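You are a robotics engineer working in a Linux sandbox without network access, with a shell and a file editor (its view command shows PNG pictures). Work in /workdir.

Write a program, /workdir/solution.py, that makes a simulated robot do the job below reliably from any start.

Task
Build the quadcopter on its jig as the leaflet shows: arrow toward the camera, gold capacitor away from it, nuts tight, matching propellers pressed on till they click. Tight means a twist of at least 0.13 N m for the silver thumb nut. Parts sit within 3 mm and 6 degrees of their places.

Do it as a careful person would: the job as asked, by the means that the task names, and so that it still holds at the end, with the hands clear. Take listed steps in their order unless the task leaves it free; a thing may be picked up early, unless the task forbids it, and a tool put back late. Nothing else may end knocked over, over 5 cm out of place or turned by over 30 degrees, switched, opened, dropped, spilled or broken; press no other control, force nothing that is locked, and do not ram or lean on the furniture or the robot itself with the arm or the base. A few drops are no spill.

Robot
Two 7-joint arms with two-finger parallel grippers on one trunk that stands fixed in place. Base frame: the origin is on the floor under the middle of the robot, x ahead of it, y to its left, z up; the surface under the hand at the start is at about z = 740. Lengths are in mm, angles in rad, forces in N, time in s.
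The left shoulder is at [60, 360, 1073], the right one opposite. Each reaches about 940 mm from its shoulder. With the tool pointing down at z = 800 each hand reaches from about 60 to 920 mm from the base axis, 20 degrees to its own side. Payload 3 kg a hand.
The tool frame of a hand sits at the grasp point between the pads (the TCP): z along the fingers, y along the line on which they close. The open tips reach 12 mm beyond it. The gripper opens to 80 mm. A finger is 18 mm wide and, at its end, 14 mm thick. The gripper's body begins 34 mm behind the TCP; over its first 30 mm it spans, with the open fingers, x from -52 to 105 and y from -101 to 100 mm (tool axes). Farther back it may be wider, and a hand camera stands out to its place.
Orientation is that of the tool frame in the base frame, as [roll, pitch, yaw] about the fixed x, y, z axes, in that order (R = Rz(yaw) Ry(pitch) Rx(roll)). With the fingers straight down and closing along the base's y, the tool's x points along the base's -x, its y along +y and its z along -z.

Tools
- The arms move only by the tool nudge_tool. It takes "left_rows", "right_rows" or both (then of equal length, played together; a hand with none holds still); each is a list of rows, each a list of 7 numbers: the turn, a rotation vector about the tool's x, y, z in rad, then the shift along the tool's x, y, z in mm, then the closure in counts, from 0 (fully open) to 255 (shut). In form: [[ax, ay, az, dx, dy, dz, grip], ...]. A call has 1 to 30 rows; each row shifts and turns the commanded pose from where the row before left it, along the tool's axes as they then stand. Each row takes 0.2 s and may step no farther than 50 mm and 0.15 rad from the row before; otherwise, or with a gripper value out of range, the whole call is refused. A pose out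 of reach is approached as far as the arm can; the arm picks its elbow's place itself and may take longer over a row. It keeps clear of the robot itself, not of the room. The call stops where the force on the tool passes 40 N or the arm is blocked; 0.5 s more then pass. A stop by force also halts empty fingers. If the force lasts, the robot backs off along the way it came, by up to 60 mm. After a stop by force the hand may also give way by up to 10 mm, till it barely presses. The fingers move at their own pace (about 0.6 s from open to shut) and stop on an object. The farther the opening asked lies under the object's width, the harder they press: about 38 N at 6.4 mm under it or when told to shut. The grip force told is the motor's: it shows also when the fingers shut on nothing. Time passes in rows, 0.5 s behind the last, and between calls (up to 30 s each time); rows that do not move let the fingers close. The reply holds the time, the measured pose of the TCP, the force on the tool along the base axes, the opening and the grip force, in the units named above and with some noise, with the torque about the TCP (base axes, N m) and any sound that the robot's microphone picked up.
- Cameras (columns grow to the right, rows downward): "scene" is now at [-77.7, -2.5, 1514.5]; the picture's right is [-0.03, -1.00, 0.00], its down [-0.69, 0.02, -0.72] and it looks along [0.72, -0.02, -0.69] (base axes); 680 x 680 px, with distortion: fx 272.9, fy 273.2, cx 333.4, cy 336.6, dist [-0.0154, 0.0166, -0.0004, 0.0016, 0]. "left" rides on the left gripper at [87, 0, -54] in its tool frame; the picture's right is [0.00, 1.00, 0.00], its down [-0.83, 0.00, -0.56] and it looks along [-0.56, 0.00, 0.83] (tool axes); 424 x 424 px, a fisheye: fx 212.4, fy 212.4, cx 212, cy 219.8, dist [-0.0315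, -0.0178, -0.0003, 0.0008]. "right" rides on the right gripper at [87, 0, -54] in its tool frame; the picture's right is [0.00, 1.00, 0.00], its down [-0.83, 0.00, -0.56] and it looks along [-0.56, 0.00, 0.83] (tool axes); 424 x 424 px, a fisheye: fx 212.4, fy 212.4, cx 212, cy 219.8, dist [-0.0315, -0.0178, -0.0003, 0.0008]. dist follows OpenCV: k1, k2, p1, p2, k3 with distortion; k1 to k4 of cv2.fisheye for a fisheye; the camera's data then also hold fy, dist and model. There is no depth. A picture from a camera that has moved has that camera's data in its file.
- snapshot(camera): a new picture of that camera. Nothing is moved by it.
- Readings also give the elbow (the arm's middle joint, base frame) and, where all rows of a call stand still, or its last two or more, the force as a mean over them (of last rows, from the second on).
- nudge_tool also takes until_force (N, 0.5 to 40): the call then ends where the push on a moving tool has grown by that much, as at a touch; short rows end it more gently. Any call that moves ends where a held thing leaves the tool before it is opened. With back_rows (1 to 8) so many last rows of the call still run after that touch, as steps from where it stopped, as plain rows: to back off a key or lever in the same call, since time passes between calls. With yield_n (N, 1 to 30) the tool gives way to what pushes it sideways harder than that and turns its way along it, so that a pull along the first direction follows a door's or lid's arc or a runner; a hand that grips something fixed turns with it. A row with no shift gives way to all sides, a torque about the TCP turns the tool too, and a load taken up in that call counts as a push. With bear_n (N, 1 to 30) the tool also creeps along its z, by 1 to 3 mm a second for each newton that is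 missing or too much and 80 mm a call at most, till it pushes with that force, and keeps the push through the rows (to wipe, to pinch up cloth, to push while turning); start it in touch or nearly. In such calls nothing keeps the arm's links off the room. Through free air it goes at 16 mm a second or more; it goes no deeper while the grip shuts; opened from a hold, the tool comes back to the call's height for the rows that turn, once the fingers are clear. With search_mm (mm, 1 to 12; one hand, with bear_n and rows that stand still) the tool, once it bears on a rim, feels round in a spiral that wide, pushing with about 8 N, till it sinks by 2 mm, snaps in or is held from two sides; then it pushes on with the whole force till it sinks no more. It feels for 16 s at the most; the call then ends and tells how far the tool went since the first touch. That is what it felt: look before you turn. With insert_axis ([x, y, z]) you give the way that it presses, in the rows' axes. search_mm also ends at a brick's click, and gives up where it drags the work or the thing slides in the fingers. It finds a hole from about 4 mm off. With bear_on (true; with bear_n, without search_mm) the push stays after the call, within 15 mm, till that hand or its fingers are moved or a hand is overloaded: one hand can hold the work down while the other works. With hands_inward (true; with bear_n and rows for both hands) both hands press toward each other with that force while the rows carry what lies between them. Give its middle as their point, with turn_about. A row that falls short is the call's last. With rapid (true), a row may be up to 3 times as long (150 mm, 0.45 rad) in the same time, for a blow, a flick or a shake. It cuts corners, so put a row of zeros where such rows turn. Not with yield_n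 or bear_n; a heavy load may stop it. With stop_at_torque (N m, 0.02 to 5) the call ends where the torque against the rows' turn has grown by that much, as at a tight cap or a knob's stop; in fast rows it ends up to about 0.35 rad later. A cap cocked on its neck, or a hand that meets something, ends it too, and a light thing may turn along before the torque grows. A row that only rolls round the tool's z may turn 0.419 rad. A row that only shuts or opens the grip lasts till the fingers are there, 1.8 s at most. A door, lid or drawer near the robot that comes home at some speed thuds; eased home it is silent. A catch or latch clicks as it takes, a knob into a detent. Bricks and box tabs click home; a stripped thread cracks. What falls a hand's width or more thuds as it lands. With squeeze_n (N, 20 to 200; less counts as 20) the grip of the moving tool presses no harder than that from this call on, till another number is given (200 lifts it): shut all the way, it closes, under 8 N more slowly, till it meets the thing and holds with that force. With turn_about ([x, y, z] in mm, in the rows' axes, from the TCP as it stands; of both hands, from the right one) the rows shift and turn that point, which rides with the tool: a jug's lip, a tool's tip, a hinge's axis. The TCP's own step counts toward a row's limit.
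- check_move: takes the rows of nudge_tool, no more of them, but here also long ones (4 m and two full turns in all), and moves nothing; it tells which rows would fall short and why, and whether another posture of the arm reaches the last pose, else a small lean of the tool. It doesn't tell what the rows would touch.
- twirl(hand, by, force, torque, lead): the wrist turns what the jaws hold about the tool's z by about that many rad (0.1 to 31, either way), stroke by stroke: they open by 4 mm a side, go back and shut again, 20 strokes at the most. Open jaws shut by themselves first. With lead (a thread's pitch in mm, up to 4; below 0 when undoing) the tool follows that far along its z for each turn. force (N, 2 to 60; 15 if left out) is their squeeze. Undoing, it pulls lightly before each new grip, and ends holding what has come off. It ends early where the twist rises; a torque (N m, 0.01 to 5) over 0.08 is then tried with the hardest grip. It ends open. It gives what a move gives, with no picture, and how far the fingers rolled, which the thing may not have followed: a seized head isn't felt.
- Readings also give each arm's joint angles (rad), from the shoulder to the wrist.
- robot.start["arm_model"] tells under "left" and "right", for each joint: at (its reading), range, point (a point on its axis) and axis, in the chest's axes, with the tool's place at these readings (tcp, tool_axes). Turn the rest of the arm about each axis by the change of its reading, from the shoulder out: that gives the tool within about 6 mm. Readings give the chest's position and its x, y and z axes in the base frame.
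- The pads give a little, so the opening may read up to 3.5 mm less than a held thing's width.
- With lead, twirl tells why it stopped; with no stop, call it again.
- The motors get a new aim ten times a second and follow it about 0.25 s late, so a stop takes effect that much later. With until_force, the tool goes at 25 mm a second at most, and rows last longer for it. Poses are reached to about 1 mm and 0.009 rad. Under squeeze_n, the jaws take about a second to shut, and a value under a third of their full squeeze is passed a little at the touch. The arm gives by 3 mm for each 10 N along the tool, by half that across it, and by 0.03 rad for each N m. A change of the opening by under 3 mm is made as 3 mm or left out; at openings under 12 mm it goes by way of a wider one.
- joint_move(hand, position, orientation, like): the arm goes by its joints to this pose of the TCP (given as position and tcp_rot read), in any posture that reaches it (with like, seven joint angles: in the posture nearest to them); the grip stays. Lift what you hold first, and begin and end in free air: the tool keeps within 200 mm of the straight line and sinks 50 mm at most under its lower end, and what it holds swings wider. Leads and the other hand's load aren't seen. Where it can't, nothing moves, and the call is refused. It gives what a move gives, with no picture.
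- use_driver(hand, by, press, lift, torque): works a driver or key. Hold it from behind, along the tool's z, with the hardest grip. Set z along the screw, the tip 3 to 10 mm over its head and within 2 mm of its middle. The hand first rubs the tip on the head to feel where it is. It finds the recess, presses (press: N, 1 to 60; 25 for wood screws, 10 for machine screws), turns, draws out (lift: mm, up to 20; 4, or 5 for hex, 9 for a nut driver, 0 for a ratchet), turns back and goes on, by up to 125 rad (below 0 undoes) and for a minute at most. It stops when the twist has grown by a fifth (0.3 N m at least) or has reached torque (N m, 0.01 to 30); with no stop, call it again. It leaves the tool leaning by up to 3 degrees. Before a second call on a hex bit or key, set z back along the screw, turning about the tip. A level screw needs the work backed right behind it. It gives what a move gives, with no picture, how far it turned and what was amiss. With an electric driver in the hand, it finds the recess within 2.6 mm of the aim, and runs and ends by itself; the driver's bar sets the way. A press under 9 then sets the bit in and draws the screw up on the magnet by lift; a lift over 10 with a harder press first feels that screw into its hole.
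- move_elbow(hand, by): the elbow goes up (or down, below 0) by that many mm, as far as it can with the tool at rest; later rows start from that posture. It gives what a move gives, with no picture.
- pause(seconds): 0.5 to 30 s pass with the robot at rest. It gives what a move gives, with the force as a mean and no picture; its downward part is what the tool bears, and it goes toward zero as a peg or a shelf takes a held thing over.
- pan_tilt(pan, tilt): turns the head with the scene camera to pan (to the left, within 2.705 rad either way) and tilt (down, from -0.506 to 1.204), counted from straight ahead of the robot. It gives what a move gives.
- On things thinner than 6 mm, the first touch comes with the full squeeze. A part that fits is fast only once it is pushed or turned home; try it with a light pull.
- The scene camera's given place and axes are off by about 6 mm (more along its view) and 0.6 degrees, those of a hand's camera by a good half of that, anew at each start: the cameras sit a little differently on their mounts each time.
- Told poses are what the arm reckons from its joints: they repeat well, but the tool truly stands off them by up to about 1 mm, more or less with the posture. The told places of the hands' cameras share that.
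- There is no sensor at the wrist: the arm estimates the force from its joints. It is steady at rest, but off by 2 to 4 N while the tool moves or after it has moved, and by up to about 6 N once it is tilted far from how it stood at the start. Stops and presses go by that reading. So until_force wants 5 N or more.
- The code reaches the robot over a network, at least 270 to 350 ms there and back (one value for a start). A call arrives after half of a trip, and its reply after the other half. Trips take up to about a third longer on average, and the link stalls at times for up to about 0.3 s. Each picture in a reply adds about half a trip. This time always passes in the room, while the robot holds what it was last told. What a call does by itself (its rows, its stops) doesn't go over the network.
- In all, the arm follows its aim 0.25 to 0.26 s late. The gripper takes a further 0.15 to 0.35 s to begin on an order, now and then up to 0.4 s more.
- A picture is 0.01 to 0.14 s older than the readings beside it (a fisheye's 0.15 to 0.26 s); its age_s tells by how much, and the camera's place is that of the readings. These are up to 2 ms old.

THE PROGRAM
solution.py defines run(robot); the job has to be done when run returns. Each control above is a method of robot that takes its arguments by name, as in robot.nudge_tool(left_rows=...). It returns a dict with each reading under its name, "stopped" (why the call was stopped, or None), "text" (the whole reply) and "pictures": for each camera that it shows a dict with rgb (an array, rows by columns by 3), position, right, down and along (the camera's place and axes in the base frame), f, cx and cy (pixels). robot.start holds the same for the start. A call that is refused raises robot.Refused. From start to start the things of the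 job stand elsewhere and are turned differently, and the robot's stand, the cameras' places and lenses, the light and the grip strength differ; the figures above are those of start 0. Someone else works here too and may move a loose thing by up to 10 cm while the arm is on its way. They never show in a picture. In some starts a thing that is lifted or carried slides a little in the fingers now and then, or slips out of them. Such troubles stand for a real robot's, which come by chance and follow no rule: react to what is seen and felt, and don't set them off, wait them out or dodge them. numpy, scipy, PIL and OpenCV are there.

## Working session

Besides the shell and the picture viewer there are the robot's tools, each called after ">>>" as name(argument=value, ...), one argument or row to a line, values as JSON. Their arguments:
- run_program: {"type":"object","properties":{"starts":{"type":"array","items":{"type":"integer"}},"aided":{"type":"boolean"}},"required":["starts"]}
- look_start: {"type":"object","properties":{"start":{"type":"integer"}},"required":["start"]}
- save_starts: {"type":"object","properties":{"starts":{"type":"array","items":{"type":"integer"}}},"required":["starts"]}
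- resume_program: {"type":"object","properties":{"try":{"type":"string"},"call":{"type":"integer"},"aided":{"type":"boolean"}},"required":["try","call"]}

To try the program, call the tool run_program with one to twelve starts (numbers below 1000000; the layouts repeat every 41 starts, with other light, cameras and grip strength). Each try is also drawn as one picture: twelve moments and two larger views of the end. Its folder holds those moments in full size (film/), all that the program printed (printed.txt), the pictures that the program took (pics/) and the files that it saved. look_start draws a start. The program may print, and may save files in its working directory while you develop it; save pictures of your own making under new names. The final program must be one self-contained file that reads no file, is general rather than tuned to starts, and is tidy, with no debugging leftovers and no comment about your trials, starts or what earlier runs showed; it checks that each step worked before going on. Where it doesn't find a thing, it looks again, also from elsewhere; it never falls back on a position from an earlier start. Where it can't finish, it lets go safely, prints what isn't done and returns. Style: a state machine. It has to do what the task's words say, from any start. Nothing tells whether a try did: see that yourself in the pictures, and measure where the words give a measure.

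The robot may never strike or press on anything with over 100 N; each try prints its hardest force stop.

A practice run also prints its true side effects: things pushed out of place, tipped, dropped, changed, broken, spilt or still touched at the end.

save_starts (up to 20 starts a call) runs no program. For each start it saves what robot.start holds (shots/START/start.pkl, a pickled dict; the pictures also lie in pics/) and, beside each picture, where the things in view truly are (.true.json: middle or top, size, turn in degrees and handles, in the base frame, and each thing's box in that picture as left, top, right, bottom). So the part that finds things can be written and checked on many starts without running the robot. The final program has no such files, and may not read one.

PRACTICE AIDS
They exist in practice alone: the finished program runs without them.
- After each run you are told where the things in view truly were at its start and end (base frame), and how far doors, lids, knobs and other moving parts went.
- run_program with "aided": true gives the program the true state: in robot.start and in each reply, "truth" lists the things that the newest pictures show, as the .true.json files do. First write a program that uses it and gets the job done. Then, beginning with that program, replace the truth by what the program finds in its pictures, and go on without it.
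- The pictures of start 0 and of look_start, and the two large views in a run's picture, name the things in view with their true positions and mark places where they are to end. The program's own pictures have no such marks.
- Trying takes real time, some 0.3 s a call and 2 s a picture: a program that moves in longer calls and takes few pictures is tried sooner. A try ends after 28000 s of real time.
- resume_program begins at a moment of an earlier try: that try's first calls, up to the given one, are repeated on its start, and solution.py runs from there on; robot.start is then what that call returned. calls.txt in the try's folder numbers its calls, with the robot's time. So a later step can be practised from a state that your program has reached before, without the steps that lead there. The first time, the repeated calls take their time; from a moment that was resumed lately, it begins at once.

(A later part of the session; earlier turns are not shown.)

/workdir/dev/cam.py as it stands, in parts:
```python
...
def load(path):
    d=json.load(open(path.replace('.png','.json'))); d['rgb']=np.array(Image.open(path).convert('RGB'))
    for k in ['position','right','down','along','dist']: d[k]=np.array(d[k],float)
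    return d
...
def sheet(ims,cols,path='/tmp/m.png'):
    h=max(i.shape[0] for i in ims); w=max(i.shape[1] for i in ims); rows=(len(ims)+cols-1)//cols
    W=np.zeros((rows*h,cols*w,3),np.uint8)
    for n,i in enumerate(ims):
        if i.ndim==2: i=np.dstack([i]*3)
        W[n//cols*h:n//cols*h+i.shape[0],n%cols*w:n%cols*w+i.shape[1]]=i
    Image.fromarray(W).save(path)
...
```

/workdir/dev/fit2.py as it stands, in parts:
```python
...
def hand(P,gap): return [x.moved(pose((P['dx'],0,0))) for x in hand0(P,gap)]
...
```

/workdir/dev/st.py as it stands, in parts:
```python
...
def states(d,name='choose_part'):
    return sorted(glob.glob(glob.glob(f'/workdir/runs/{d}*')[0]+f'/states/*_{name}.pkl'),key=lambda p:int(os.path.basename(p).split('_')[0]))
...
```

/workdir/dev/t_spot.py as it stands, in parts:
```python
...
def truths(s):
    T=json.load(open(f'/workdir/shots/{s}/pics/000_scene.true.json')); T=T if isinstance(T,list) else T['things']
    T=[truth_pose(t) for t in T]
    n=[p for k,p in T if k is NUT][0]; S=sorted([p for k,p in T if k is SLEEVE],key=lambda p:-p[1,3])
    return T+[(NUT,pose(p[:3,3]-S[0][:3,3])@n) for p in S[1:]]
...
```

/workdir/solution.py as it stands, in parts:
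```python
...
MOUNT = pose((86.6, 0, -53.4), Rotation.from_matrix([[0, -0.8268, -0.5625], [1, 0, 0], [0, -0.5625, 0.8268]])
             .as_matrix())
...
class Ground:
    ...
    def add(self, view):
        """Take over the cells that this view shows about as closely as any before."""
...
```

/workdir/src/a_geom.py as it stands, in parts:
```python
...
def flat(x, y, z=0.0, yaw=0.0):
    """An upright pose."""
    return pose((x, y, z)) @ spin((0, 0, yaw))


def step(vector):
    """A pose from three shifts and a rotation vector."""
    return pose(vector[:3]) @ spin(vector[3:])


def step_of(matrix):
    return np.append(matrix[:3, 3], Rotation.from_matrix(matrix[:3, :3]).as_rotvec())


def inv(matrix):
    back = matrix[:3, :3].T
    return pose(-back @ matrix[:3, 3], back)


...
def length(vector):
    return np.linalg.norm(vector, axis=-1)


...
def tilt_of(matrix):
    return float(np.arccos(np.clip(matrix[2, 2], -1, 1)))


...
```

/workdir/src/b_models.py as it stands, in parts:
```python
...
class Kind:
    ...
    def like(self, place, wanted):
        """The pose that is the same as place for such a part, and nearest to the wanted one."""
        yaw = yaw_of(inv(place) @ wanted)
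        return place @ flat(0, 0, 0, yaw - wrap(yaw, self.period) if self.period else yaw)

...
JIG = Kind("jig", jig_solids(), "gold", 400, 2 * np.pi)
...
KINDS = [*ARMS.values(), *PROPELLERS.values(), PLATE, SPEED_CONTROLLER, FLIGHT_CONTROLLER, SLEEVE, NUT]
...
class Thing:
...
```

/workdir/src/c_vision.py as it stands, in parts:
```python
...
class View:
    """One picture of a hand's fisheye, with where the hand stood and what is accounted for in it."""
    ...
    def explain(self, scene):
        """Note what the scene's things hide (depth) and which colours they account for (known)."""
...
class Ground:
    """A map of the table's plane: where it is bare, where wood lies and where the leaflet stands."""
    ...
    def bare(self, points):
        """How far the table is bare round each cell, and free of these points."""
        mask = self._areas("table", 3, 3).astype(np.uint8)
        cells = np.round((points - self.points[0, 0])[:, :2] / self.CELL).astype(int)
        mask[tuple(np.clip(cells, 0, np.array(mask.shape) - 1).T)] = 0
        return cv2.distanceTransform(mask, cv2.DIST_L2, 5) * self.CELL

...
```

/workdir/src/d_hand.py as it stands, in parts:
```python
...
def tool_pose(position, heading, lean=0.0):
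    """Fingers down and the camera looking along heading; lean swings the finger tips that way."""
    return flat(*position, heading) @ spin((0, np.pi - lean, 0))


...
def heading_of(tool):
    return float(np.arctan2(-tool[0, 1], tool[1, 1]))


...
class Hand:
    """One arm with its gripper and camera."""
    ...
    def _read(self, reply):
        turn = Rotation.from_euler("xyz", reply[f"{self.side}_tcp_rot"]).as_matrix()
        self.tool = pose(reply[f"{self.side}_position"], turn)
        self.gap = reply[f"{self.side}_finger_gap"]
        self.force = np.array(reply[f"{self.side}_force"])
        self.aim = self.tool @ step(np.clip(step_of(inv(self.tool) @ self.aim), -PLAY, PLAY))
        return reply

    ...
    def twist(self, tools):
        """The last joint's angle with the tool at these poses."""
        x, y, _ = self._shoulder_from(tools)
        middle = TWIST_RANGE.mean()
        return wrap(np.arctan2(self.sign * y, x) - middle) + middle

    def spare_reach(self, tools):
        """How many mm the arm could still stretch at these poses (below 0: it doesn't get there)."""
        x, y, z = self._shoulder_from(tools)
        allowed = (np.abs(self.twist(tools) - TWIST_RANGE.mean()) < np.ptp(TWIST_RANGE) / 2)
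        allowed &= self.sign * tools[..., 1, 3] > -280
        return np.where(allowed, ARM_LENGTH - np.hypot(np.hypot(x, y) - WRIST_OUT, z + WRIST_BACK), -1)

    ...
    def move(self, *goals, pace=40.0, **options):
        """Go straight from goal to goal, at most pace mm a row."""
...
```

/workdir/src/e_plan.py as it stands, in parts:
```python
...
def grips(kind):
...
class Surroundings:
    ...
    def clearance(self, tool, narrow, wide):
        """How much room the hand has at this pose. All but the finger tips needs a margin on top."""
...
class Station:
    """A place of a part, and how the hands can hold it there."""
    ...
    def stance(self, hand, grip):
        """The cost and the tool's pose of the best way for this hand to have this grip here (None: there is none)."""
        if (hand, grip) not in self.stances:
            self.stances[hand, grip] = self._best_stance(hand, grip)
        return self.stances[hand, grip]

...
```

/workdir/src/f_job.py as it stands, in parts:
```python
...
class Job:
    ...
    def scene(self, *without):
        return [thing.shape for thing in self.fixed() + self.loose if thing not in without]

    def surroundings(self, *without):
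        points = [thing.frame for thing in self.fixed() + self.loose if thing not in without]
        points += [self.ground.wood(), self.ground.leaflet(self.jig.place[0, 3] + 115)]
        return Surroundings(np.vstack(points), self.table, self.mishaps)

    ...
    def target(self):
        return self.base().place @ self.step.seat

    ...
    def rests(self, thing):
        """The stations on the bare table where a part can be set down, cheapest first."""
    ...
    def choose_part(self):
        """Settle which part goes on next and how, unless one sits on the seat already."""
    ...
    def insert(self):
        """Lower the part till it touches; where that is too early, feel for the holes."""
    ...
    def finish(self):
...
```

```bash
cd /workdir && for f in lib fits st t_find t_drop t_spot t_plan drops; do echo "### $f"; cat dev/$f.py; done; ls runs
```

```text
### lib
import sys,pickle,glob,json,time
for _f in sorted(glob.glob('/workdir/src/*.py')): exec(compile(open(_f).read(),_f,'exec'),globals())
from PIL import Image
from cam import sheet,gam,load
np.set_printoptions(precision=2,suppress=True,linewidth=170)
def show(view,edges,crop=None,k=4,place=None,flip=True,wire=None):
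    if crop is None:
        P=np.vstack([e.pixels for e in edges]) if edges else wire; lo=np.maximum(P.min(0)-12,0).astype(int); hi=np.minimum(P.max(0)+12,423).astype(int); crop=(lo[0],lo[1],hi[0],hi[1])
    im=gam(np.clip(view.rgb[crop[1]:crop[3],crop[0]:crop[2]]*190,0,255),0.75); im=cv2.resize(im,None,fx=k,fy=k,interpolation=cv2.INTER_CUBIC)
    f=lambda p:tuple(np.round((p-crop[:2]+.5)*k-.5).astype(int))
    if wire is not None:
        for p in wire: cv2.circle(im,f(p),1 if k>=6 else 0,(255,0,255),-1)
    for n,e in enumerate(edges):
        er=e.errors(place[n]) if place is not None else np.zeros(len(e.pixels))
        for p,nn,d in zip(e.pixels,e.normals,er):
            cv2.line(im,f(p),f(p+d*nn),(255,0,0),1); cv2.circle(im,f(p+d*nn),0,(0,255,0) if abs(d)<.5 else (255,255,0),-1)
    return im[::-1,::-1] if flip else im
def wire(view,place,solids,others=[]):
    e=Edges.__new__(Edges); e.view=view; e._sample(place,solids)
    e._keep(view.inside(e.pixels))
    d,_=view.cast(view.rays(e.pixels),[(place,solids)]+others)
    return e.pixels[d>length(apply(place,e.points)-view.camera[:3,3])-0.4]
### fits
from lib import *
import os
def kind_of(n): return [k for k in KINDS+[JIG] if k.name==n][0]
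def fmt(m):
    v = step_of(m); return np.r_[v[:3], np.degrees(v[3:])]
class Run:
    def __init__(s,d):
        s.d=d if os.path.isdir(d) else glob.glob(f'/workdir/runs/{d}*')[0]
        s.fits,s.views=pickle.load(open(s.d+'/fits.pkl','rb'))
        s.pics=sorted(p for p in glob.glob(s.d+'/pics/*.png') if not os.path.basename(p).startswith('000'))
        s.pics.sort(key=lambda p:int(os.path.basename(p).split('_')[0]))
    def view(s,n):
        i=[v[0] for v in s.views].index(n); _,side,gap,mount=s.views[i][:4]
        v=View(load(s.pics[i]),gap,mount); v.gap=gap; v.side=side; return v
    def fit(s,n,name=None):
        return [f for f in s.fits if n in [v[0] for v in f['views']] and (name is None or name in f['kind'][0])]
def over(v,place,kind,k=4,others=[],pad=14):
    w=wire(v,place,kind.solids,[v.hand]+others)
    P=v.pixels(apply(place,kind.frame)); lo=np.maximum(P.min(0)-pad,0).astype(int); hi=np.minimum(P.max(0)+pad,423).astype(int)
    return show(v,[],crop=(lo[0],lo[1],hi[0],hi[1]),k=k,wire=w)
### st
from fits import *
src=open('/workdir/dev/hooks.py').read()
exec(src[src.index('class Up('):src.index('def save(')])
def state(path):
    u=Up(open(path,'rb')); u.robot=None; return u.load()[0]
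def states(d,name='choose_part'):
    return sorted(glob.glob(glob.glob(f'/workdir/runs/{d}*')[0]+f'/states/*_{name}.pkl'),key=lambda p:int(os.path.basename(p).split('_')[0]))
def gmap(job,extra=()):
    g=job.ground; im=np.dstack([g.shares['wood'],g.shares['paper'],g.shares['table']]); im=cv2.resize((im*200).astype(np.uint8),None,fx=2,fy=2,interpolation=0)
    for pts,col in [(job.obstacles()[::3],(255,255,255))]+list(extra):
        c=((pts[:,:2]-g.points[0,0,:2])/2.5+1).astype(int); ok=(c>=0).all(1)&(c<im.shape[:2]).all(1); c=c[ok&(pts[:,2]>752)] if col==(255,255,255) else c[ok]; im[c[:,0],c[:,1]]=col
    return im[::-1,::-1]
### t_find
from fits import *
import re
def tkind(n):
    n=n.replace('small ','').replace('silver ',''); k=[k for k in KINDS if k.name==n]; return k[0] if k else None
def survey_views(r):
    L=open(r.d+'/log.txt').read(); a=int(re.search(r'\[(\d+)\] survey',L)[1]); b=int(re.search(r'\[(\d+)\] next_step',L)[1])
    j=np.array(re.search(r'   jig \[(.*)\]',L)[1].split(),float)
    return [v[0] for v in r.views if a<v[0]<=b],flat(*j[:3],np.radians(j[5]))
def truth_of(r,ns): return [t for v in r.views if v[0] in ns for t in v[4] or []]
def sees(view,point):
    r,c=view.cells(point); return view.depth[r,c]>0 and length(point-view.camera[:3,3])<450
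if __name__=='__main__':
  for d in sys.argv[1:]:
    r=Run(d); ns,jig=survey_views(r); T=truth_of(r,ns); t0=time.time(); out={}
    for part in (ns,):
        views=[r.view(n) for n in part]; scene=[(jig,JIG.solids)]+[(p,k.solids) for k in out for p,*_ in out[k]]
        for v in views: v.explain(scene)
        for k in KINDS:
            for v in views:
                for ray in list(patches(v,k,jig[2,3])):
                    eye=v.camera[:3,3]; pt=eye+ray*(jig[2,3]+20-eye[2])/ray[2]
                    if v.known[v.cells(pt)]>.5: continue
                    vs=[w for w in views if sees(w,pt)] or [v]
                    p,g,a=pinpoint(vs,k,guesses(k,eye,ray,(jig[2,3],jig[2,3]+60),False),scene,jig[2,3]); l=likeness(vs,k,p) or 0
                    c=apply(p,k.middle); e=min([c-t['centre'] for t in T if tkind(t['name']) is k],key=length,default=np.array([99,99,99]))
                    ok=l>.15 and a>.45
                    if ok:
                        out.setdefault(k,[]).append((p,l,a,length(e) if k is not NUT else abs(e[2]))); scene.append((p,k.solids))
                        for w in views: w.explain(scene[-1:])
                    elif l>.15 and a>.3: print('   rej',k.name,c.round(),f'l{l:.2f} a{a:.2f} e{length(e):.0f} nv{len(vs)}')
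    print(d,f'{time.time()-t0:.0f}s',' | '.join(k.name[:2]+k.name.split()[1][:3]+' '+' '.join(f'{l*100:.0f}/{a*100:.0f}/{e:.0f}' for p,l,a,e in out.get(k,[])) for k in KINDS))
### t_drop
from t_find import *
from drops import drops
from st import state,states
def cases(runs):
    for d in runs:
        for (r,name,at,ns,t,ind),sp in zip(drops(d),states(d,'dropped')):
            job=state(sp); yield d,r,name,at,ns,t,job
if __name__=='__main__':
  ims=[]; sel=sys.argv[1].split(',')
  extra=[]; last=None
  for d,r,name,at,ns,t,job in cases(sys.argv[2:]):
    k=job.step.kind
    if d!=last: extra=[]; last=d
    if not any(s in k.name for s in sel): continue
    views=[r.view(n) for n in ns]; scene=[(x.place,x.kind.solids) for x in [job.jig]+[s.part for s in job.steps if s.part]+job.loose]+extra; t0=time.time()
    for v in views: v.explain(scene)
    res=[]
    for v in views:
        for ray in list(patches(v,k,job.table)):
            eye=v.camera[:3,3]; pt=eye+ray*(job.table+20-eye[2])/ray[2]
            if length(pt[:2]-at[:2])>170 or any(length(np.cross(apply(p,k.middle)-eye,ray))<k.mark_area**.5/2 for _,p,*_ in res): continue
            vs=[w for w in views if sees(w,pt)] or [v]
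            for tum in (False,True):
                p,g,a=pinpoint(vs,k,guesses(k,eye,ray,(job.table,job.table+70),tum),scene,job.table,tum); res.append((g*stands_alone(vs,k,p),p,a,likeness(vs,k,p) or 0,tum))
    if not res: print(d[-2:],name,'none',t and t['centre']); continue
    out=[]
    for tum in (False,True):
        g,p,a,l,_=max([x for x in res if x[4]==tum],key=lambda x:x[0]); c=apply(p,k.middle)
        out.append(f'g{g:.0f} l{l:.2f} a{a:.2f} tilt{np.degrees(tilt_of(p)):.0f} '+(f'e{length(c-t["centre"]):.0f}' if t else str(c.round())))
    print(d[-2:],name[-11:],'T',t and t['tilt'],'|',' | '.join(out),f'n{len(res)//2} {time.time()-t0:.0f}s',flush=True)
    if a>.45 or k is NUT: extra.append((p,k.solids))
    v=max(views,key=lambda w:evidence([w],k,p[None])[1,0])
    try: im=over(v,p,k,k=4,pad=8); f=200/max(im.shape); im=cv2.resize(im,None,fx=f,fy=f,interpolation=cv2.INTER_AREA)[:200,:200].copy(); cv2.putText(im,f'{d[-2:]} {np.degrees(tilt_of(p)):.0f}',(2,12),0,.45,(255,255,0),1); ims.append(im)
    except Exception as e: pass
  sheet(ims,7,'/tmp/m%s.png'%sys.argv[2][-1])
### t_spot
from lib import *
def truth_pose(t):
    n=t['name'].replace('small ','').replace('silver ',''); k=[k for k in KINDS if k.name==n][0]
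    yaw=np.radians(t['yaw'])+(np.pi/2 if k in(SPEED_CONTROLLER,FLIGHT_CONTROLLER,PLATE) else 0)
    return k,flat(*t['centre'][:2],t['foot_top_z'][0],yaw)@pose((49 if 'arm' in n else -4 if k is SPEED_CONTROLLER else 0,0,0))
def truths(s):
    T=json.load(open(f'/workdir/shots/{s}/pics/000_scene.true.json')); T=T if isinstance(T,list) else T['things']
    T=[truth_pose(t) for t in T]
    n=[p for k,p in T if k is NUT][0]; S=sorted([p for k,p in T if k is SLEEVE],key=lambda p:-p[1,3])
    return T+[(NUT,pose(p[:3,3]-S[0][:3,3])@n) for p in S[1:]]
if __name__=='__main__':
  good={k.name:[] for k in KINDS}; bad={k.name:[] for k in KINDS}; err={k.name:[] for k in KINDS}; miss=0
  for s in range(int(sys.argv[1]),int(sys.argv[2])):
    st=pickle.load(open(f'/workdir/shots/{s}/start.pkl','rb')); T=truths(s); t0=time.time()
    for h,kinds in (('left',KINDS[:4]),('right',KINDS[4:])):
        v=View(st['pictures'][h],80,MOUNT)
        for k in kinds:
            F=spot(v,k,740,lambda p:540<p[0]<1000 and abs(p[1])<600 and length(p[:2]-v.camera[:2,3])<450)
            for sc,P in F:
                d=[(length(P[:3,3]-Q[:3,3]),np.degrees(wrap(yaw_of(P)-yaw_of(Q),k.period)) if k.period else 0) for kk,Q in T if kk is k]
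                d=min(d) if d else (99,0)
                if d[0]<16 and abs(d[1])<20: good[k.name].append(sc); err[k.name].append(d)
                else:
                    bad[k.name].append(sc)
                    if sc>.5: print(s,k.name,sc,P[:3,3],d)
    print(s,round(time.time()-t0,1),end='; ',flush=True)
  print()
  for k in good: print(k,len(good[k]),np.percentile(good[k],[0,5,25,50]),'bad',len(bad[k]),np.sort(bad[k])[-4:],'err',np.abs(err[k]).max(0))
### t_plan
from t_spot import *
class FakeRobot:
    def __init__(s,st): s.start=st
for s in range(int(sys.argv[1]),int(sys.argv[2])):
    st=pickle.load(open(f'/workdir/shots/{s}/start.pkl','rb')); t0=time.time()
    hands=[Hand(FakeRobot(st),h) for h in ('left','right')]
    loose=[Thing(k,p) for k,p in truths(s)]; jig=flat(750,0,740); fixed=[Thing(JIG,jig)]
    G=Ground(740)
    for h in ('left','right'): G.add(View(st['pictures'][h],80,MOUNT,[(jig,JIG.solids)]))
    leaf=np.array([(900+z*.25,y,740+z) for y in range(-60,100,5) for z in range(0,300,8)]); out=[]
    for stp in leaflet():
        seat=(stp.base.part.place if stp.base else jig)@stp.seat
        c=[t for t in loose if t.kind is stp.kind]
        if not c: out.append('missing'); continue
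        th=min(c,key=lambda t:length(t.place[:2,3]-seat[:2,3])); loose.remove(th); txt=''
        for leg in range(3):
            pts=np.vstack([apply(t.place,t.kind.frame) for t in loose+fixed]+[leaf,G.wood()])
            rests=[(1+abs(y)/60+abs(x-600)/40,flat(x,y,740,yaw)@pose(-th.kind.frame.mean(0)*(1,1,0))) for x in (590,615) for y in (0,-50,50) for yaw in np.arange(0,th.kind.period or .1,np.pi/4)]
            rests=[r for r in rests if G.bare(apply(r[1],th.kind.frame),10)]
            m=plan(hands,th.kind,th.place,seat,pts,740,rests)
            if m is None: txt+=' NONE'; break
            txt+=f'{m.hand.side[0]}{m.grip.lean}:{m.cost:.0f}'
            if m.rest is None: break
            txt+='>'; th.place=m.rest
        th.place=seat; stp.part=th; fixed.append(th); out.append(txt)
    print(s,round(leaf[:,0].min()),' '.join(out),f'{time.time()-t0:.0f}s',flush=True)
### drops
from fits import *
import re
def drops(d):
    r=Run(d); L=open(r.d+'/log.txt').read().splitlines(); out=[]; last=0
    for i,l in enumerate(L):
        m=re.match(r'\[(\d+)\]',l)
        if m: last=int(m[1])
        if 'DROPPED' in l:
            nxt=int(re.match(r'\[(\d+)\]',[x for x in L[i:] if x.startswith('[')][0])[1])
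            name=l.split('DROPPED ')[1].split(' carry')[0].split(' set_down')[0]
            at=np.array(l.split('[')[1].strip(' ]').split(),float)
            ns=[v[0] for v in r.views if last<v[0]<=nxt]
            key=name.split()[-1]; key={'controller':name}.get(key,key)
            before=[t for v in r.views if v[0]<=last for t in v[4] or []]
            ts=[t for v in r.views if v[0] in ns for t in v[4] if key in t['name']]
            new=[t for t in ts if not any(b['name']==t['name'] and length(np.subtract(b['centre'],t['centre']))<1.5 for b in before)]
            t=min(new,key=lambda t:length(np.subtract(t['centre'][:2],at[:2]))) if new else None
            out.append((r,name,at,ns,t,'INDUCED' in L[i-1]))
    return out
if __name__=='__main__':
    ims=[]
    for d in ['014_start7','014_start9','014_start11','012_start0']:
        for r,name,at,ns,t,ind in drops(d):
            c=np.array(t['centre']) if t else np.r_[at[:2],765]
            print(d[-2:],name[-12:],'' if ind else 'REAL',at.round(), t and (c.astype(int).tolist(),t['tilt']),sep=' ')
            v=r.view(ns[1 if len(ns)>1 else 0]); p=v.pixels(c); h=int(212*(75 if 'arm' in name or 'prop' in name or 'plate' in name else 45)/length(c-v.camera[:3,3]))
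            im=cv2.getRectSubPix(v.rgb,(2*h,2*h),tuple(map(float,p))); im=cv2.resize(gam(np.clip(im*190,0,255),.75),(200,200),interpolation=cv2.INTER_CUBIC)[::-1,::-1].copy()
            cv2.putText(im,f'{d[-2:]} {name[-6:]} {t and t["tilt"]}',(2,12),0,.45,(255,255,0),1); ims.append(im)
    sheet(ims,8)
002_start1
004_start1
005_start1
006_start1
006_start5
006_start8
007_start1
007_start5
007_start8
008_start1
009_start1
010_start8
011_start1
011_start5
012_start0
012_start2
012_start3
012_start4
012_start6
012_start8
014_start11
014_start7
014_start9
015_start8
```

View /workdir/start0/pics/000_scene.png

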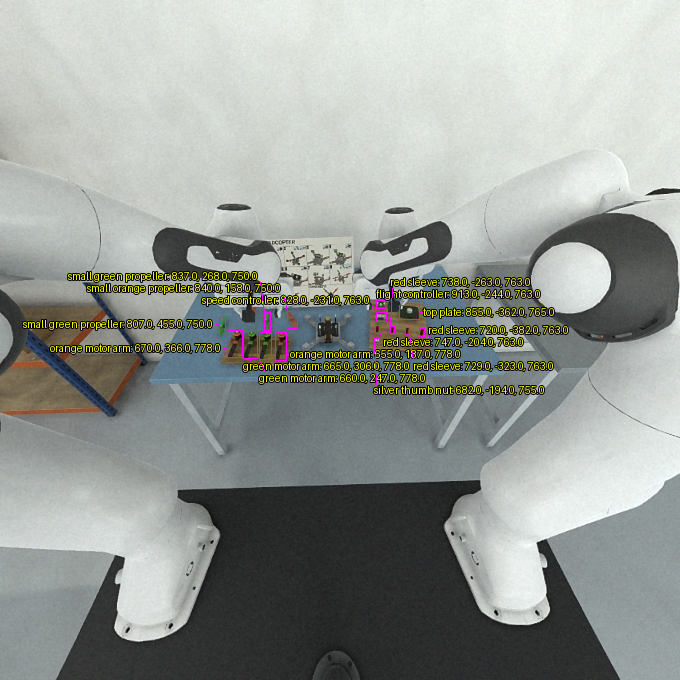

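```bash
cd /workdir && cp dev/hooks.py dev/old/hooks_v2.py && cat > dev/hooks.py <<'E'


# ======== development hooks
import pickle, time, os, sys, builtins
np.set_printoptions(precision=2, suppress=True, linewidth=200)
CFG = dict(stop=None, resume=None, skip=[], only=None)
#CFG#
_LOG = open('log.txt', 'w')
def dbg(*a):
    builtins.print(*a, file=_LOG, flush=True)
def print(*a):
    dbg('   PRINT', *a); builtins.print(*a)
def fmt(m):
    v = step_of(m); return np.r_[v[:3], np.degrees(v[3:])]
class Spy:
    def __init__(s, robot):
        s.r = robot; s.start = robot.start; s.n = CFG.get('call0', 0); s.truth = robot.start.get('truth'); s.pics = []
    def __getattr__(s, name):
        f = getattr(s.r, name)
        if not callable(f) or isinstance(f, type): return f
        def call(**k):
            r = f(**k); s.n += 1
            if 'truth' in r: s.truth = r['truth']
            if name == 'snapshot':
                s.last = (s.n, r['pictures'][k['camera']])
                return r
            side = k.get('hand') or ('left' if 'left_rows' in k else 'right')
            extra = {a: b for a, b in r.items() if a not in ('text', 'pictures', 'truth', 'clock', 'chest position', 'chest axes', 'head pan, tilt', 'arm_model') and not a.startswith(('left_', 'right_')) and 'joints allow' not in a and b is not None}
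            opts = {a: b for a, b in k.items() if not a.endswith('_rows')}
            if opts or extra or CFG.get('verbose'):
                dbg(f'   #{s.n} t{r.get("clock")} {name} {opts} -> p{r.get(side+"_position")} F{r.get(side+"_force")} M{r.get(side+"_moment")} g{r.get(side+"_finger_gap")}', {a: str(b)[:(60 if 'as much as was asked' in str(b) else 400)] for a, b in extra.items()})
            return r
        return call
_refine = refine
def refine(views, place, solids, others, spreads, axes=None, reaches=(6, 4, 2.5, 2)):
    out, agreed = _refine(views, place, solids, others, spreads, axes, reaches)
    name = [k.name for k in KINDS + [JIG] if k.solids is solids]
    dbg('   refine', name, [getattr(v, 'n', 0) for v in views], 'd', fmt(inv(place) @ out), 'at', fmt(out)[[0, 1, 2, 5]], f'tilt {np.degrees(tilt_of(out)):.0f} agreed {agreed:.2f}')
    _FITS.append(dict(views=[(getattr(v, 'n', 0), v.camera, v.tool, getattr(v, 'gap', 80)) for v in views], place=place, out=out, kind=name, spreads=spreads, agreed=agreed, axes=axes,
                      others=[(p, [k.name for k in KINDS + [JIG] if k.solids is s]) for p, s in others]))
    return out, agreed
_FITS = []
_look = Hand.look
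def look(self):
    v = _look(self); v.n = self.robot.last[0]; v.gap = self.gap
    _VIEWS.append((v.n, self.side, self.gap, self.mount, self.robot.truth))
    return v
_VIEWS = []
Hand.look = look
_RNG = np.random.default_rng(CFG.get('seed', int(time.time() * 1e3) % 100000 + os.getpid()))
_DROP = dict(arm=False, done=set())
_play = Hand._play
def play(self, poses, **options):
    if _DROP['arm'] and len(poses) > 4:
        _DROP['arm'] = False
        k = int(_RNG.integers(2, min(len(poses), 25)))
        chain = [self.aim] + poses[:k + 3]
        rows = [[*map(float, np.roll(step_of(inv(a) @ b), 3)), 255 if i < k else 60] for i, (a, b) in enumerate(zip(chain, chain[1:]))]
        rows += [[0] * 6 + [60]] * 2
        self.aim = chain[-1]
        self._read(self.robot.nudge_tool(**{f'{self.side}_rows': rows}))
        self.opening = self.gap
        dbg(f'   INDUCED DROP at row {k} of {len(poses)}', poses[min(k + 1, len(poses) - 1)][:3, 3])
        raise Dropped
    return _play(self, poses, **options)
Hand._play = play
_twirl = Hand.twirl
def twirl(self, **options):
    if CFG.get('notwirl'): return {'fingers rolled': 38, 'stopped': 'torque asked'}
    return _twirl(self, **options)
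Hand.twirl = twirl
class Pk(pickle.Pickler):
    def persistent_id(s, o):
        if isinstance(o, Kind): return ('kind', o.name)
        if isinstance(o, Spy): return ('robot',)
        if isinstance(o, type) and o.__name__ in ('Job', 'Hand', 'Thing', 'Step', 'Ground', 'Move', 'Grip', 'View', 'Solid', 'Hold'): return ('class', o.__name__)
class Up(pickle.Unpickler):
    def persistent_load(s, i):
        if i[0] == 'kind': return [k for k in KINDS + [JIG] if k.name == i[1]][0]
        if i[0] == 'robot': return s.robot
        return globals()[i[1]]
def save(job, state, path):
    with open(path, 'wb') as f: Pk(f).dump((job, state))
def run(robot):
    spy = Spy(robot); t0 = time.time()
    if CFG['resume']:
        u = Up(open(CFG['resume'], 'rb')); u.robot = spy; job, name = u.load(); state = getattr(job, name)
        exec(CFG.get('patch', ''))
    else:
        job = Job(spy); state = job.find_jig
    os.makedirs('states', exist_ok=True)
    try:
        while state:
            name = state.__name__
            dbg(f'[{spy.n}] {name} {job.step.name if job.step else ""} ({time.time()-t0:.0f}s cpu {time.process_time():.0f})')
            if name in ('align', 'insert', 'tighten', 'press_home', 'choose_part', 'search', 'recover', 'inspect', 'survey', 'measure_part') or not job.step: save(job, name, f'states/{spy.n}_{name}.pkl')
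            if CFG['stop'] and eval(CFG['stop']): return
            if name == 'carry' and CFG.get('drop') and job.step.name not in _DROP['done']:
                _DROP['done'].add(job.step.name); _DROP['arm'] = bool(eval(CFG['drop']))
            try:
                state = state()
            except Dropped:
                dbg('   DROPPED', job.step.name, name, job.hand.tool[:3, 3]); state = job.recover
            except robot.Refused as e:
                print('REFUSED', e); state = None
            if name == 'calibrate':
                for h in job.hands: dbg('   mount', fmt(inv(MOUNT) @ h.mount))
                dbg('   jig', fmt(job.jig.place))
            if name in ('survey', 'search'):
                for t in job.loose:
                    if name == 'survey' or t.kind is job.step.kind: dbg('   ', t.kind.name, fmt(t.place)[[0, 1, 2, 5]], f'tilt {np.degrees(tilt_of(t.place)):.0f}')
                if CFG['only'] and name == 'survey': job.steps = [s for s in job.steps if any(o in s.name for o in CFG['only'])]
            if name == 'choose_part' and state and state.__name__ == 'measure_part':
                m = job.move; dbg('   plan', m.hand.side, 'grip', fmt(inv(tool_pose((0,0,0),0)) @ m.grip.tool), f'open {m.grip.opening - m.grip.width:.0f} cost {m.cost:.1f}', f'ASIDE {m.put[:3,3]}' if m.aside else '', f'twist {np.degrees(m.hand.twist(m.pick)):.0f} spare {m.hand.spare_reach(m.pick):.0f}')
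            if name == 'grasp' and job.hand.load: dbg('   held', fmt(job.held @ job.move.grip.tool), 'gap', job.hand.gap)
            if name in ('align', 'insert', 'press_home') and job.hand.load and job.seat is not None: dbg('   part vs seat', fmt(inv(job.thing.kind.like(job.seat, job.hand.tool @ job.held)) @ job.hand.tool @ job.held), 'held', fmt(job.held @ job.move.grip.tool))
        dbg(f'[{spy.n}] finish')
        job.finish()
    finally:
        pickle.dump((_FITS, _VIEWS), open('fits.pkl', 'wb'))
E
cat > dev/t_plan.py <<'E'
from t_spot import *
class FakeRobot:
    def __init__(s,st): s.start=st
def fake_job(s):
    st=pickle.load(open(f'/workdir/shots/{s}/start.pkl','rb'))
    job=Job(FakeRobot(st)); job.jig=Thing(JIG,flat(750,0,740)); job.loose=[Thing(k,p) for k,p in truths(s)]
    job.ground=G=Ground(740)
    for h in ('left','right'):
        v=View(st['pictures'][h],80,MOUNT); v.explain(job.scene()); G.add(v)
    leaf=np.array([(900+z*.25,y,740+z) for y in range(-60,100,5) for z in range(0,300,8)])
    G.leaflet=lambda b:leaf
    return job
if __name__=='__main__':
  for s in range(int(sys.argv[1]),int(sys.argv[2])):
    job=fake_job(s); t0=time.time(); out=[]; worst=0
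    for stp in job.steps:
        job.step=stp; job.tries=0; txt=''
        if not any(t.kind is stp.kind for t in job.loose): out.append('missing'); continue
        for leg in range(3):
            t1=time.time(); nxt=job.choose_part(); worst=max(worst,time.time()-t1)
            if nxt.__name__!='measure_part': txt+=' NONE'; break
            m=job.move; lean=np.degrees(np.arcsin(m.grip.tool[2,0]))
            txt+=f'{m.hand.side[0]}{lean:.0f}:{m.cost:.0f}'
            job.thing.place=m.put@inv(m.grip.tool)
            if not m.aside: break
            txt+='>'
        th=job.thing; th.place=job.target(); stp.part=th
        if th in job.loose: job.loose.remove(th)
        out.append(txt)
    print(s,' '.join(out),f'{time.time()-t0:.0f}s/{worst:.0f}',flush=True)
E
cd dev && export OMP_NUM_THREADS=1 && time python3 t_plan.py 0 3
```

```text
far right propeller: there is no way to take the part where it lies
0 l-12:9 r-12:11 l-0:2 l-0:3 r-4:5 r-26:10 r-12:7 r-4:6 r-0:4 r-0:4 r-4:3 r-12:4 r-4:2 r-0:1 r-0:1 l-16:8  NONE l-0:3 missing 5s/1
far right propeller: there is no way to take the part where it lies
1 l-12:9 r-12:10 l-0:2 l-0:3 r-0:4 r-21:9 r-12:7 r-4:6 r-0:4 r-0:4 r-8:3 l-4:4 r-4:2 r-0:1 r-0:1 l-21:11  NONE l-12:7 missing 8s/3
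far right propeller: there is no way to take the part where it lies
2 l-12:9 r-12:11 l-0:2 l-0:3 r-0:4 r-4:4 r-12:7 r-4:6 r-0:4 r-0:4 r-0:2 r-12:4 r-4:2 r-0:1 r-0:1 l-16:9  NONE l-4:4 missing 6s/2
real	0m20.819s
user	0m20.090s
sys	0m0.230s
```

```bash
cd /workdir/dev && export OMP_NUM_THREADS=1 && grep -h -A1 "choose_part far right prop" ../runs/012_start*/log.txt ../runs/011_*/log.txt | grep plan; cat > /tmp/a.py <<'E'
import sys; sys.path.insert(0,'/workdir/dev')
from t_plan import *
job=fake_job(0)
for stp in job.steps:
    job.step=stp
    if stp.name=='far right propeller': break
    th=min([t for t in job.loose if t.kind is stp.kind],key=lambda t:length((t.place-job.target())[:2,3])); job.loose.remove(th); th.place=job.target(); stp.part=th
th=[t for t in job.loose if t.kind is stp.kind][0]
S=job.surroundings(th); src,seat=Station(th.kind,th.place,S),Station(th.kind,job.target(),S)
print(th.place[:3,3],len(list(job.rests(th))))
for h in job.hands:
    for st,n in ((src,'src'),(seat,'seat')):
        print(h.side,n,[(round(np.degrees(np.arcsin(g.tool[2,0]))),round(np.degrees(heading_of(g.tool))),round(g.opening-g.width),round(g.cost+st.stance(h,g)[0])) for g in grips(th.kind) if st.stance(h,g)][:12])
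h=job.hands[0]
for g in grips(th.kind):
    if g.opening-g.width>10:
        T=seat.places@g.tool; sp=h.spare_reach(T)
        if sp.max()>0: print(round(np.degrees(np.arcsin(g.tool[2,0]))),round(np.degrees(heading_of(g.tool))),sp.max().round(),seat.surroundings.clearance(T[sp.argmax()],g.width,g.opening).round(1),src.stance(h,g) is not None)
E
python3 /tmp/a.py | head -60; cat old/src_v2/e_plan.py | head -80
```

```text
   plan left grip [  3.25   1.31 -17.73   4.99 -25.68  21.62] cost 18.7 rest twist -23 spare 41
   plan right grip [  2.04  -0.83 -17.02  -3.07 -15.8  -21.86] cost 8.2  twist 16 spare 173
   plan left grip [  0.56   0.   -15.6    0.    -4.     0.  ] cost 11.5 rest twist -9 spare 30
   plan right grip [  2.04  -0.83 -17.02  -3.07 -15.8  -21.86] cost 7.8  twist 17 spare 173
   plan left grip [  1.11   0.   -16.14   0.    -8.     0.  ] cost 12.6 rest twist 4 spare 25
   plan right grip [  2.04  -0.83 -17.02  -3.07 -15.8  -21.86] cost 8.0  twist 16 spare 173
   plan left grip [  1.66   0.   -16.61   0.   -12.     0.  ] cost 13.8 rest twist 8 spare 21
   plan right grip [  2.04  -0.83 -17.02  -3.07 -15.8  -21.86] cost 8.0  twist 17 spare 172
   plan left grip [ -0.   0. -15.   0.   0.   0.] cost 10.5 rest twist 1 spare 45
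   plan right grip [  2.04  -0.83 -17.02  -3.07 -15.8  -21.86] cost 8.0  twist 16 spare 173
   plan left grip [  2.21   0.   -17.02   0.   -16.     0.  ] cost 15.2 rest twist 3 spare 17
   plan right grip [  2.04  -0.83 -17.02  -3.07 -15.8  -21.86] cost 8.1  twist 17 spare 172
[893. 338. 740.] 28
left src [(-12, 0, 13, 10), (12, 0, 13, 11), (-12, -12, 13, 10), (12, -12, 13, 11), (-16, 0, 13, 5), (16, 0, 13, 6), (-12, -22, 13, 13), (12, -22, 13, 15), (-16, 12, 13, 7), (16, 12, 13, 7), (-16, -12, 13, 6), (16, -12, 13, 7)]
left seat []
right src []
right seat [(-12, 12, 13, 11), (12, 12, 13, 11), (-12, 22, 13, 8), (12, 22, 13, 9), (-16, 12, 13, 8), (16, 12, 13, 8), (-21, 0, 13, 10), (21, 0, 13, 10), (-16, 22, 13, 8), (16, 22, 13, 8), (-21, 12, 13, 8), (21, 12, 13, 9)]
-36 12 2.0 -7.2 False
36 12 2.0 -7.2 True
-40 0 4.0 -11.0 False
-36 22 2.0 -13.2 False
36 22 2.0 -6.6 True
-40 12 7.0 -7.2 False
40 12 7.0 -10.2 True
-40 22 6.0 -13.2 False
40 22 6.0 -8.6 True
45 12 11.0 -14.1 True
45 22 10.0 -8.7 True
50 12 12.0 -19.1 True
50 22 12.0 -8.7 True
55 12 12.0 -22.4 False
55 22 12.0 -11.2 False
# ---------------------------------------------------------------- choosing a grip

FINGER_ROOM = 13.0      # how much wider than a part the fingers open
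LEANS = (0, 4, -4, 8, -8, 12, -12, 16, -16, 21, -21, 26, -26, 31, -31, 36, -36, 40, -40)


@dataclass(eq=False)
class Grip:
    """A way to hold a kind of part: the tool's pose in the part's frame."""
    tool: np.ndarray
    lean: float
    depth: float
    cost: float


@dataclass(eq=False)
class Move:
    """A hand takes a part by a grip and sets it down elsewhere; the turns choose among its like sides."""
    hand: Hand
    grip: Grip
    pick_turn: float
    put_turn: float
    cost: float
    rest: np.ndarray = None     # where on the table it is set down, if not on its seat


@lru_cache(maxsize=None)
def grips(kind):
    found = []
    for depth, hold, heading, lean in itertools.product(kind.depths, kind.holds, kind.headings, LEANS):
        angle = np.radians(lean)
        tips = (hold, 0, depth + 9 * abs(np.sin(angle)) + 4 * np.cos(angle))
        cost = (abs(lean) / 6 + (lean / 20) ** 2 + abs(wrap(heading, 180)) / 15
                + 0.7 * kind.depths.index(depth) + 0.5 * kind.holds.index(hold))
        found.append(Grip(tool_pose(tips, np.radians(heading), angle) @ pose((0, 0, -8)), abs(lean), depth, cost))
    return sorted(found, key=lambda grip: grip.cost)


def clearance(tool, gaps, points, table):
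    """The least distance of the hand from the points, and of all but its finger tips from the table."""
    local, least = apply(inv(tool), points), 30.0
    for solid in hand_hull(*gaps):
        near = local[length(local - solid.middle) < solid.radius + least]
        least = min(least, solid.gap(near).min(initial=least))
        if solid.stuff != "pad":
            least = min(least, apply(tool, solid.corners)[:, 2].min() - table)
    return least


def stances(hand, grip, kind, place, points, table):
    """The (cost, turn) of the best way to have a part at this place in this grip (inf: there is none)."""
    if place[2, 3] + grip.depth < table + 0.3:
        return np.inf, 0
    options = []
    for turn in kind.turns():
        tool = place @ flat(0, 0, 0, turn) @ grip.tool
        spare, twist = hand.spare_reach(tool), hand.twist(tool)
        if spare > 2.5 and hand.sign * tool[1, 3] > -280:
            cramped = max(0, twist - TWIST_RANGE[1] + 0.4, TWIST_RANGE[0] + 0.3 - twist)
            options.append((30 / spare + 0.35 * abs(twist) + 3 * cramped, turn, tool))
    best = np.inf, 0
    for cost, turn, tool in sorted(options, key=lambda option: option[0]):
        if cost < best[0]:
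            room = clearance(tool, (kind.width, kind.width + FINGER_ROOM), points, table)
            if room > 0.8:
                best = min(best, (cost + max(0, 4 / room - 0.5), turn))
    return best


def plan(hands, kind, source, target, points, table, rests):
    """The next move of a part from source to target: straight there, or to one of the rests on the table."""
    def rate(place, choices):
        near = points[(length(points[:, :2] - place[:2, 3]) < 270) & (points[:, 2] > place[2, 3] - 12)]
        rated = {choice: stances(*choice, kind, place, near, table) for choice in choices}
        return {choice: stance for choice, stance in rated.items() if stance[0] < np.inf}

    def link(picks, puts, rest=None):
        moves = [Move(hand, grip, picks[hand, grip][1], turn, grip.cost + picks[hand, grip][0] + cost, rest)
                 for (hand, grip), (cost, turn) in puts.items() if (hand, grip) in picks]
        return min(moves, key=lambda move: move.cost, default=None)
```

```bash
cd /workdir/dev && export OMP_NUM_THREADS=1 && cat > /tmp/a.py <<'E'
import sys; sys.path.insert(0,'/workdir/dev')
from st import *
ims=[]
for d in ['012_start0','012_start2','012_start3','012_start4','012_start6','012_start8']:
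    j=state(states(d)[-3]); g=j.ground
    G=Ground(740); print(g.points.shape,G.points.shape,g.points[0,0])
    G.points=g.points; G.shares=g.shares
    pts=np.vstack([t.frame for t in [j.jig]+[s.part for s in j.steps if s.part]+j.loose])
    room=G.bare(pts); im=np.dstack([room>75,room>50,room>12]).astype(np.uint8)*200
    ims.append(cv2.resize(im,None,fx=2,fy=2,interpolation=0)[::-1,::-1])
sheet(ims,2)
E
python3 /tmp/a.py
```

```text
(150, 280, 3) (150, 280, 3) [ 450.   -700.    740.48]
(150, 280, 3) (150, 280, 3) [ 450.   -700.    740.32]
(150, 280, 3) (150, 280, 3) [ 450.   -700.    740.37]
(150, 280, 3) (150, 280, 3) [ 450.   -700.    739.98]
(150, 280, 3) (150, 280, 3) [ 450.   -700.    740.17]
(150, 280, 3) (150, 280, 3) [ 450.   -700.    740.15]
```

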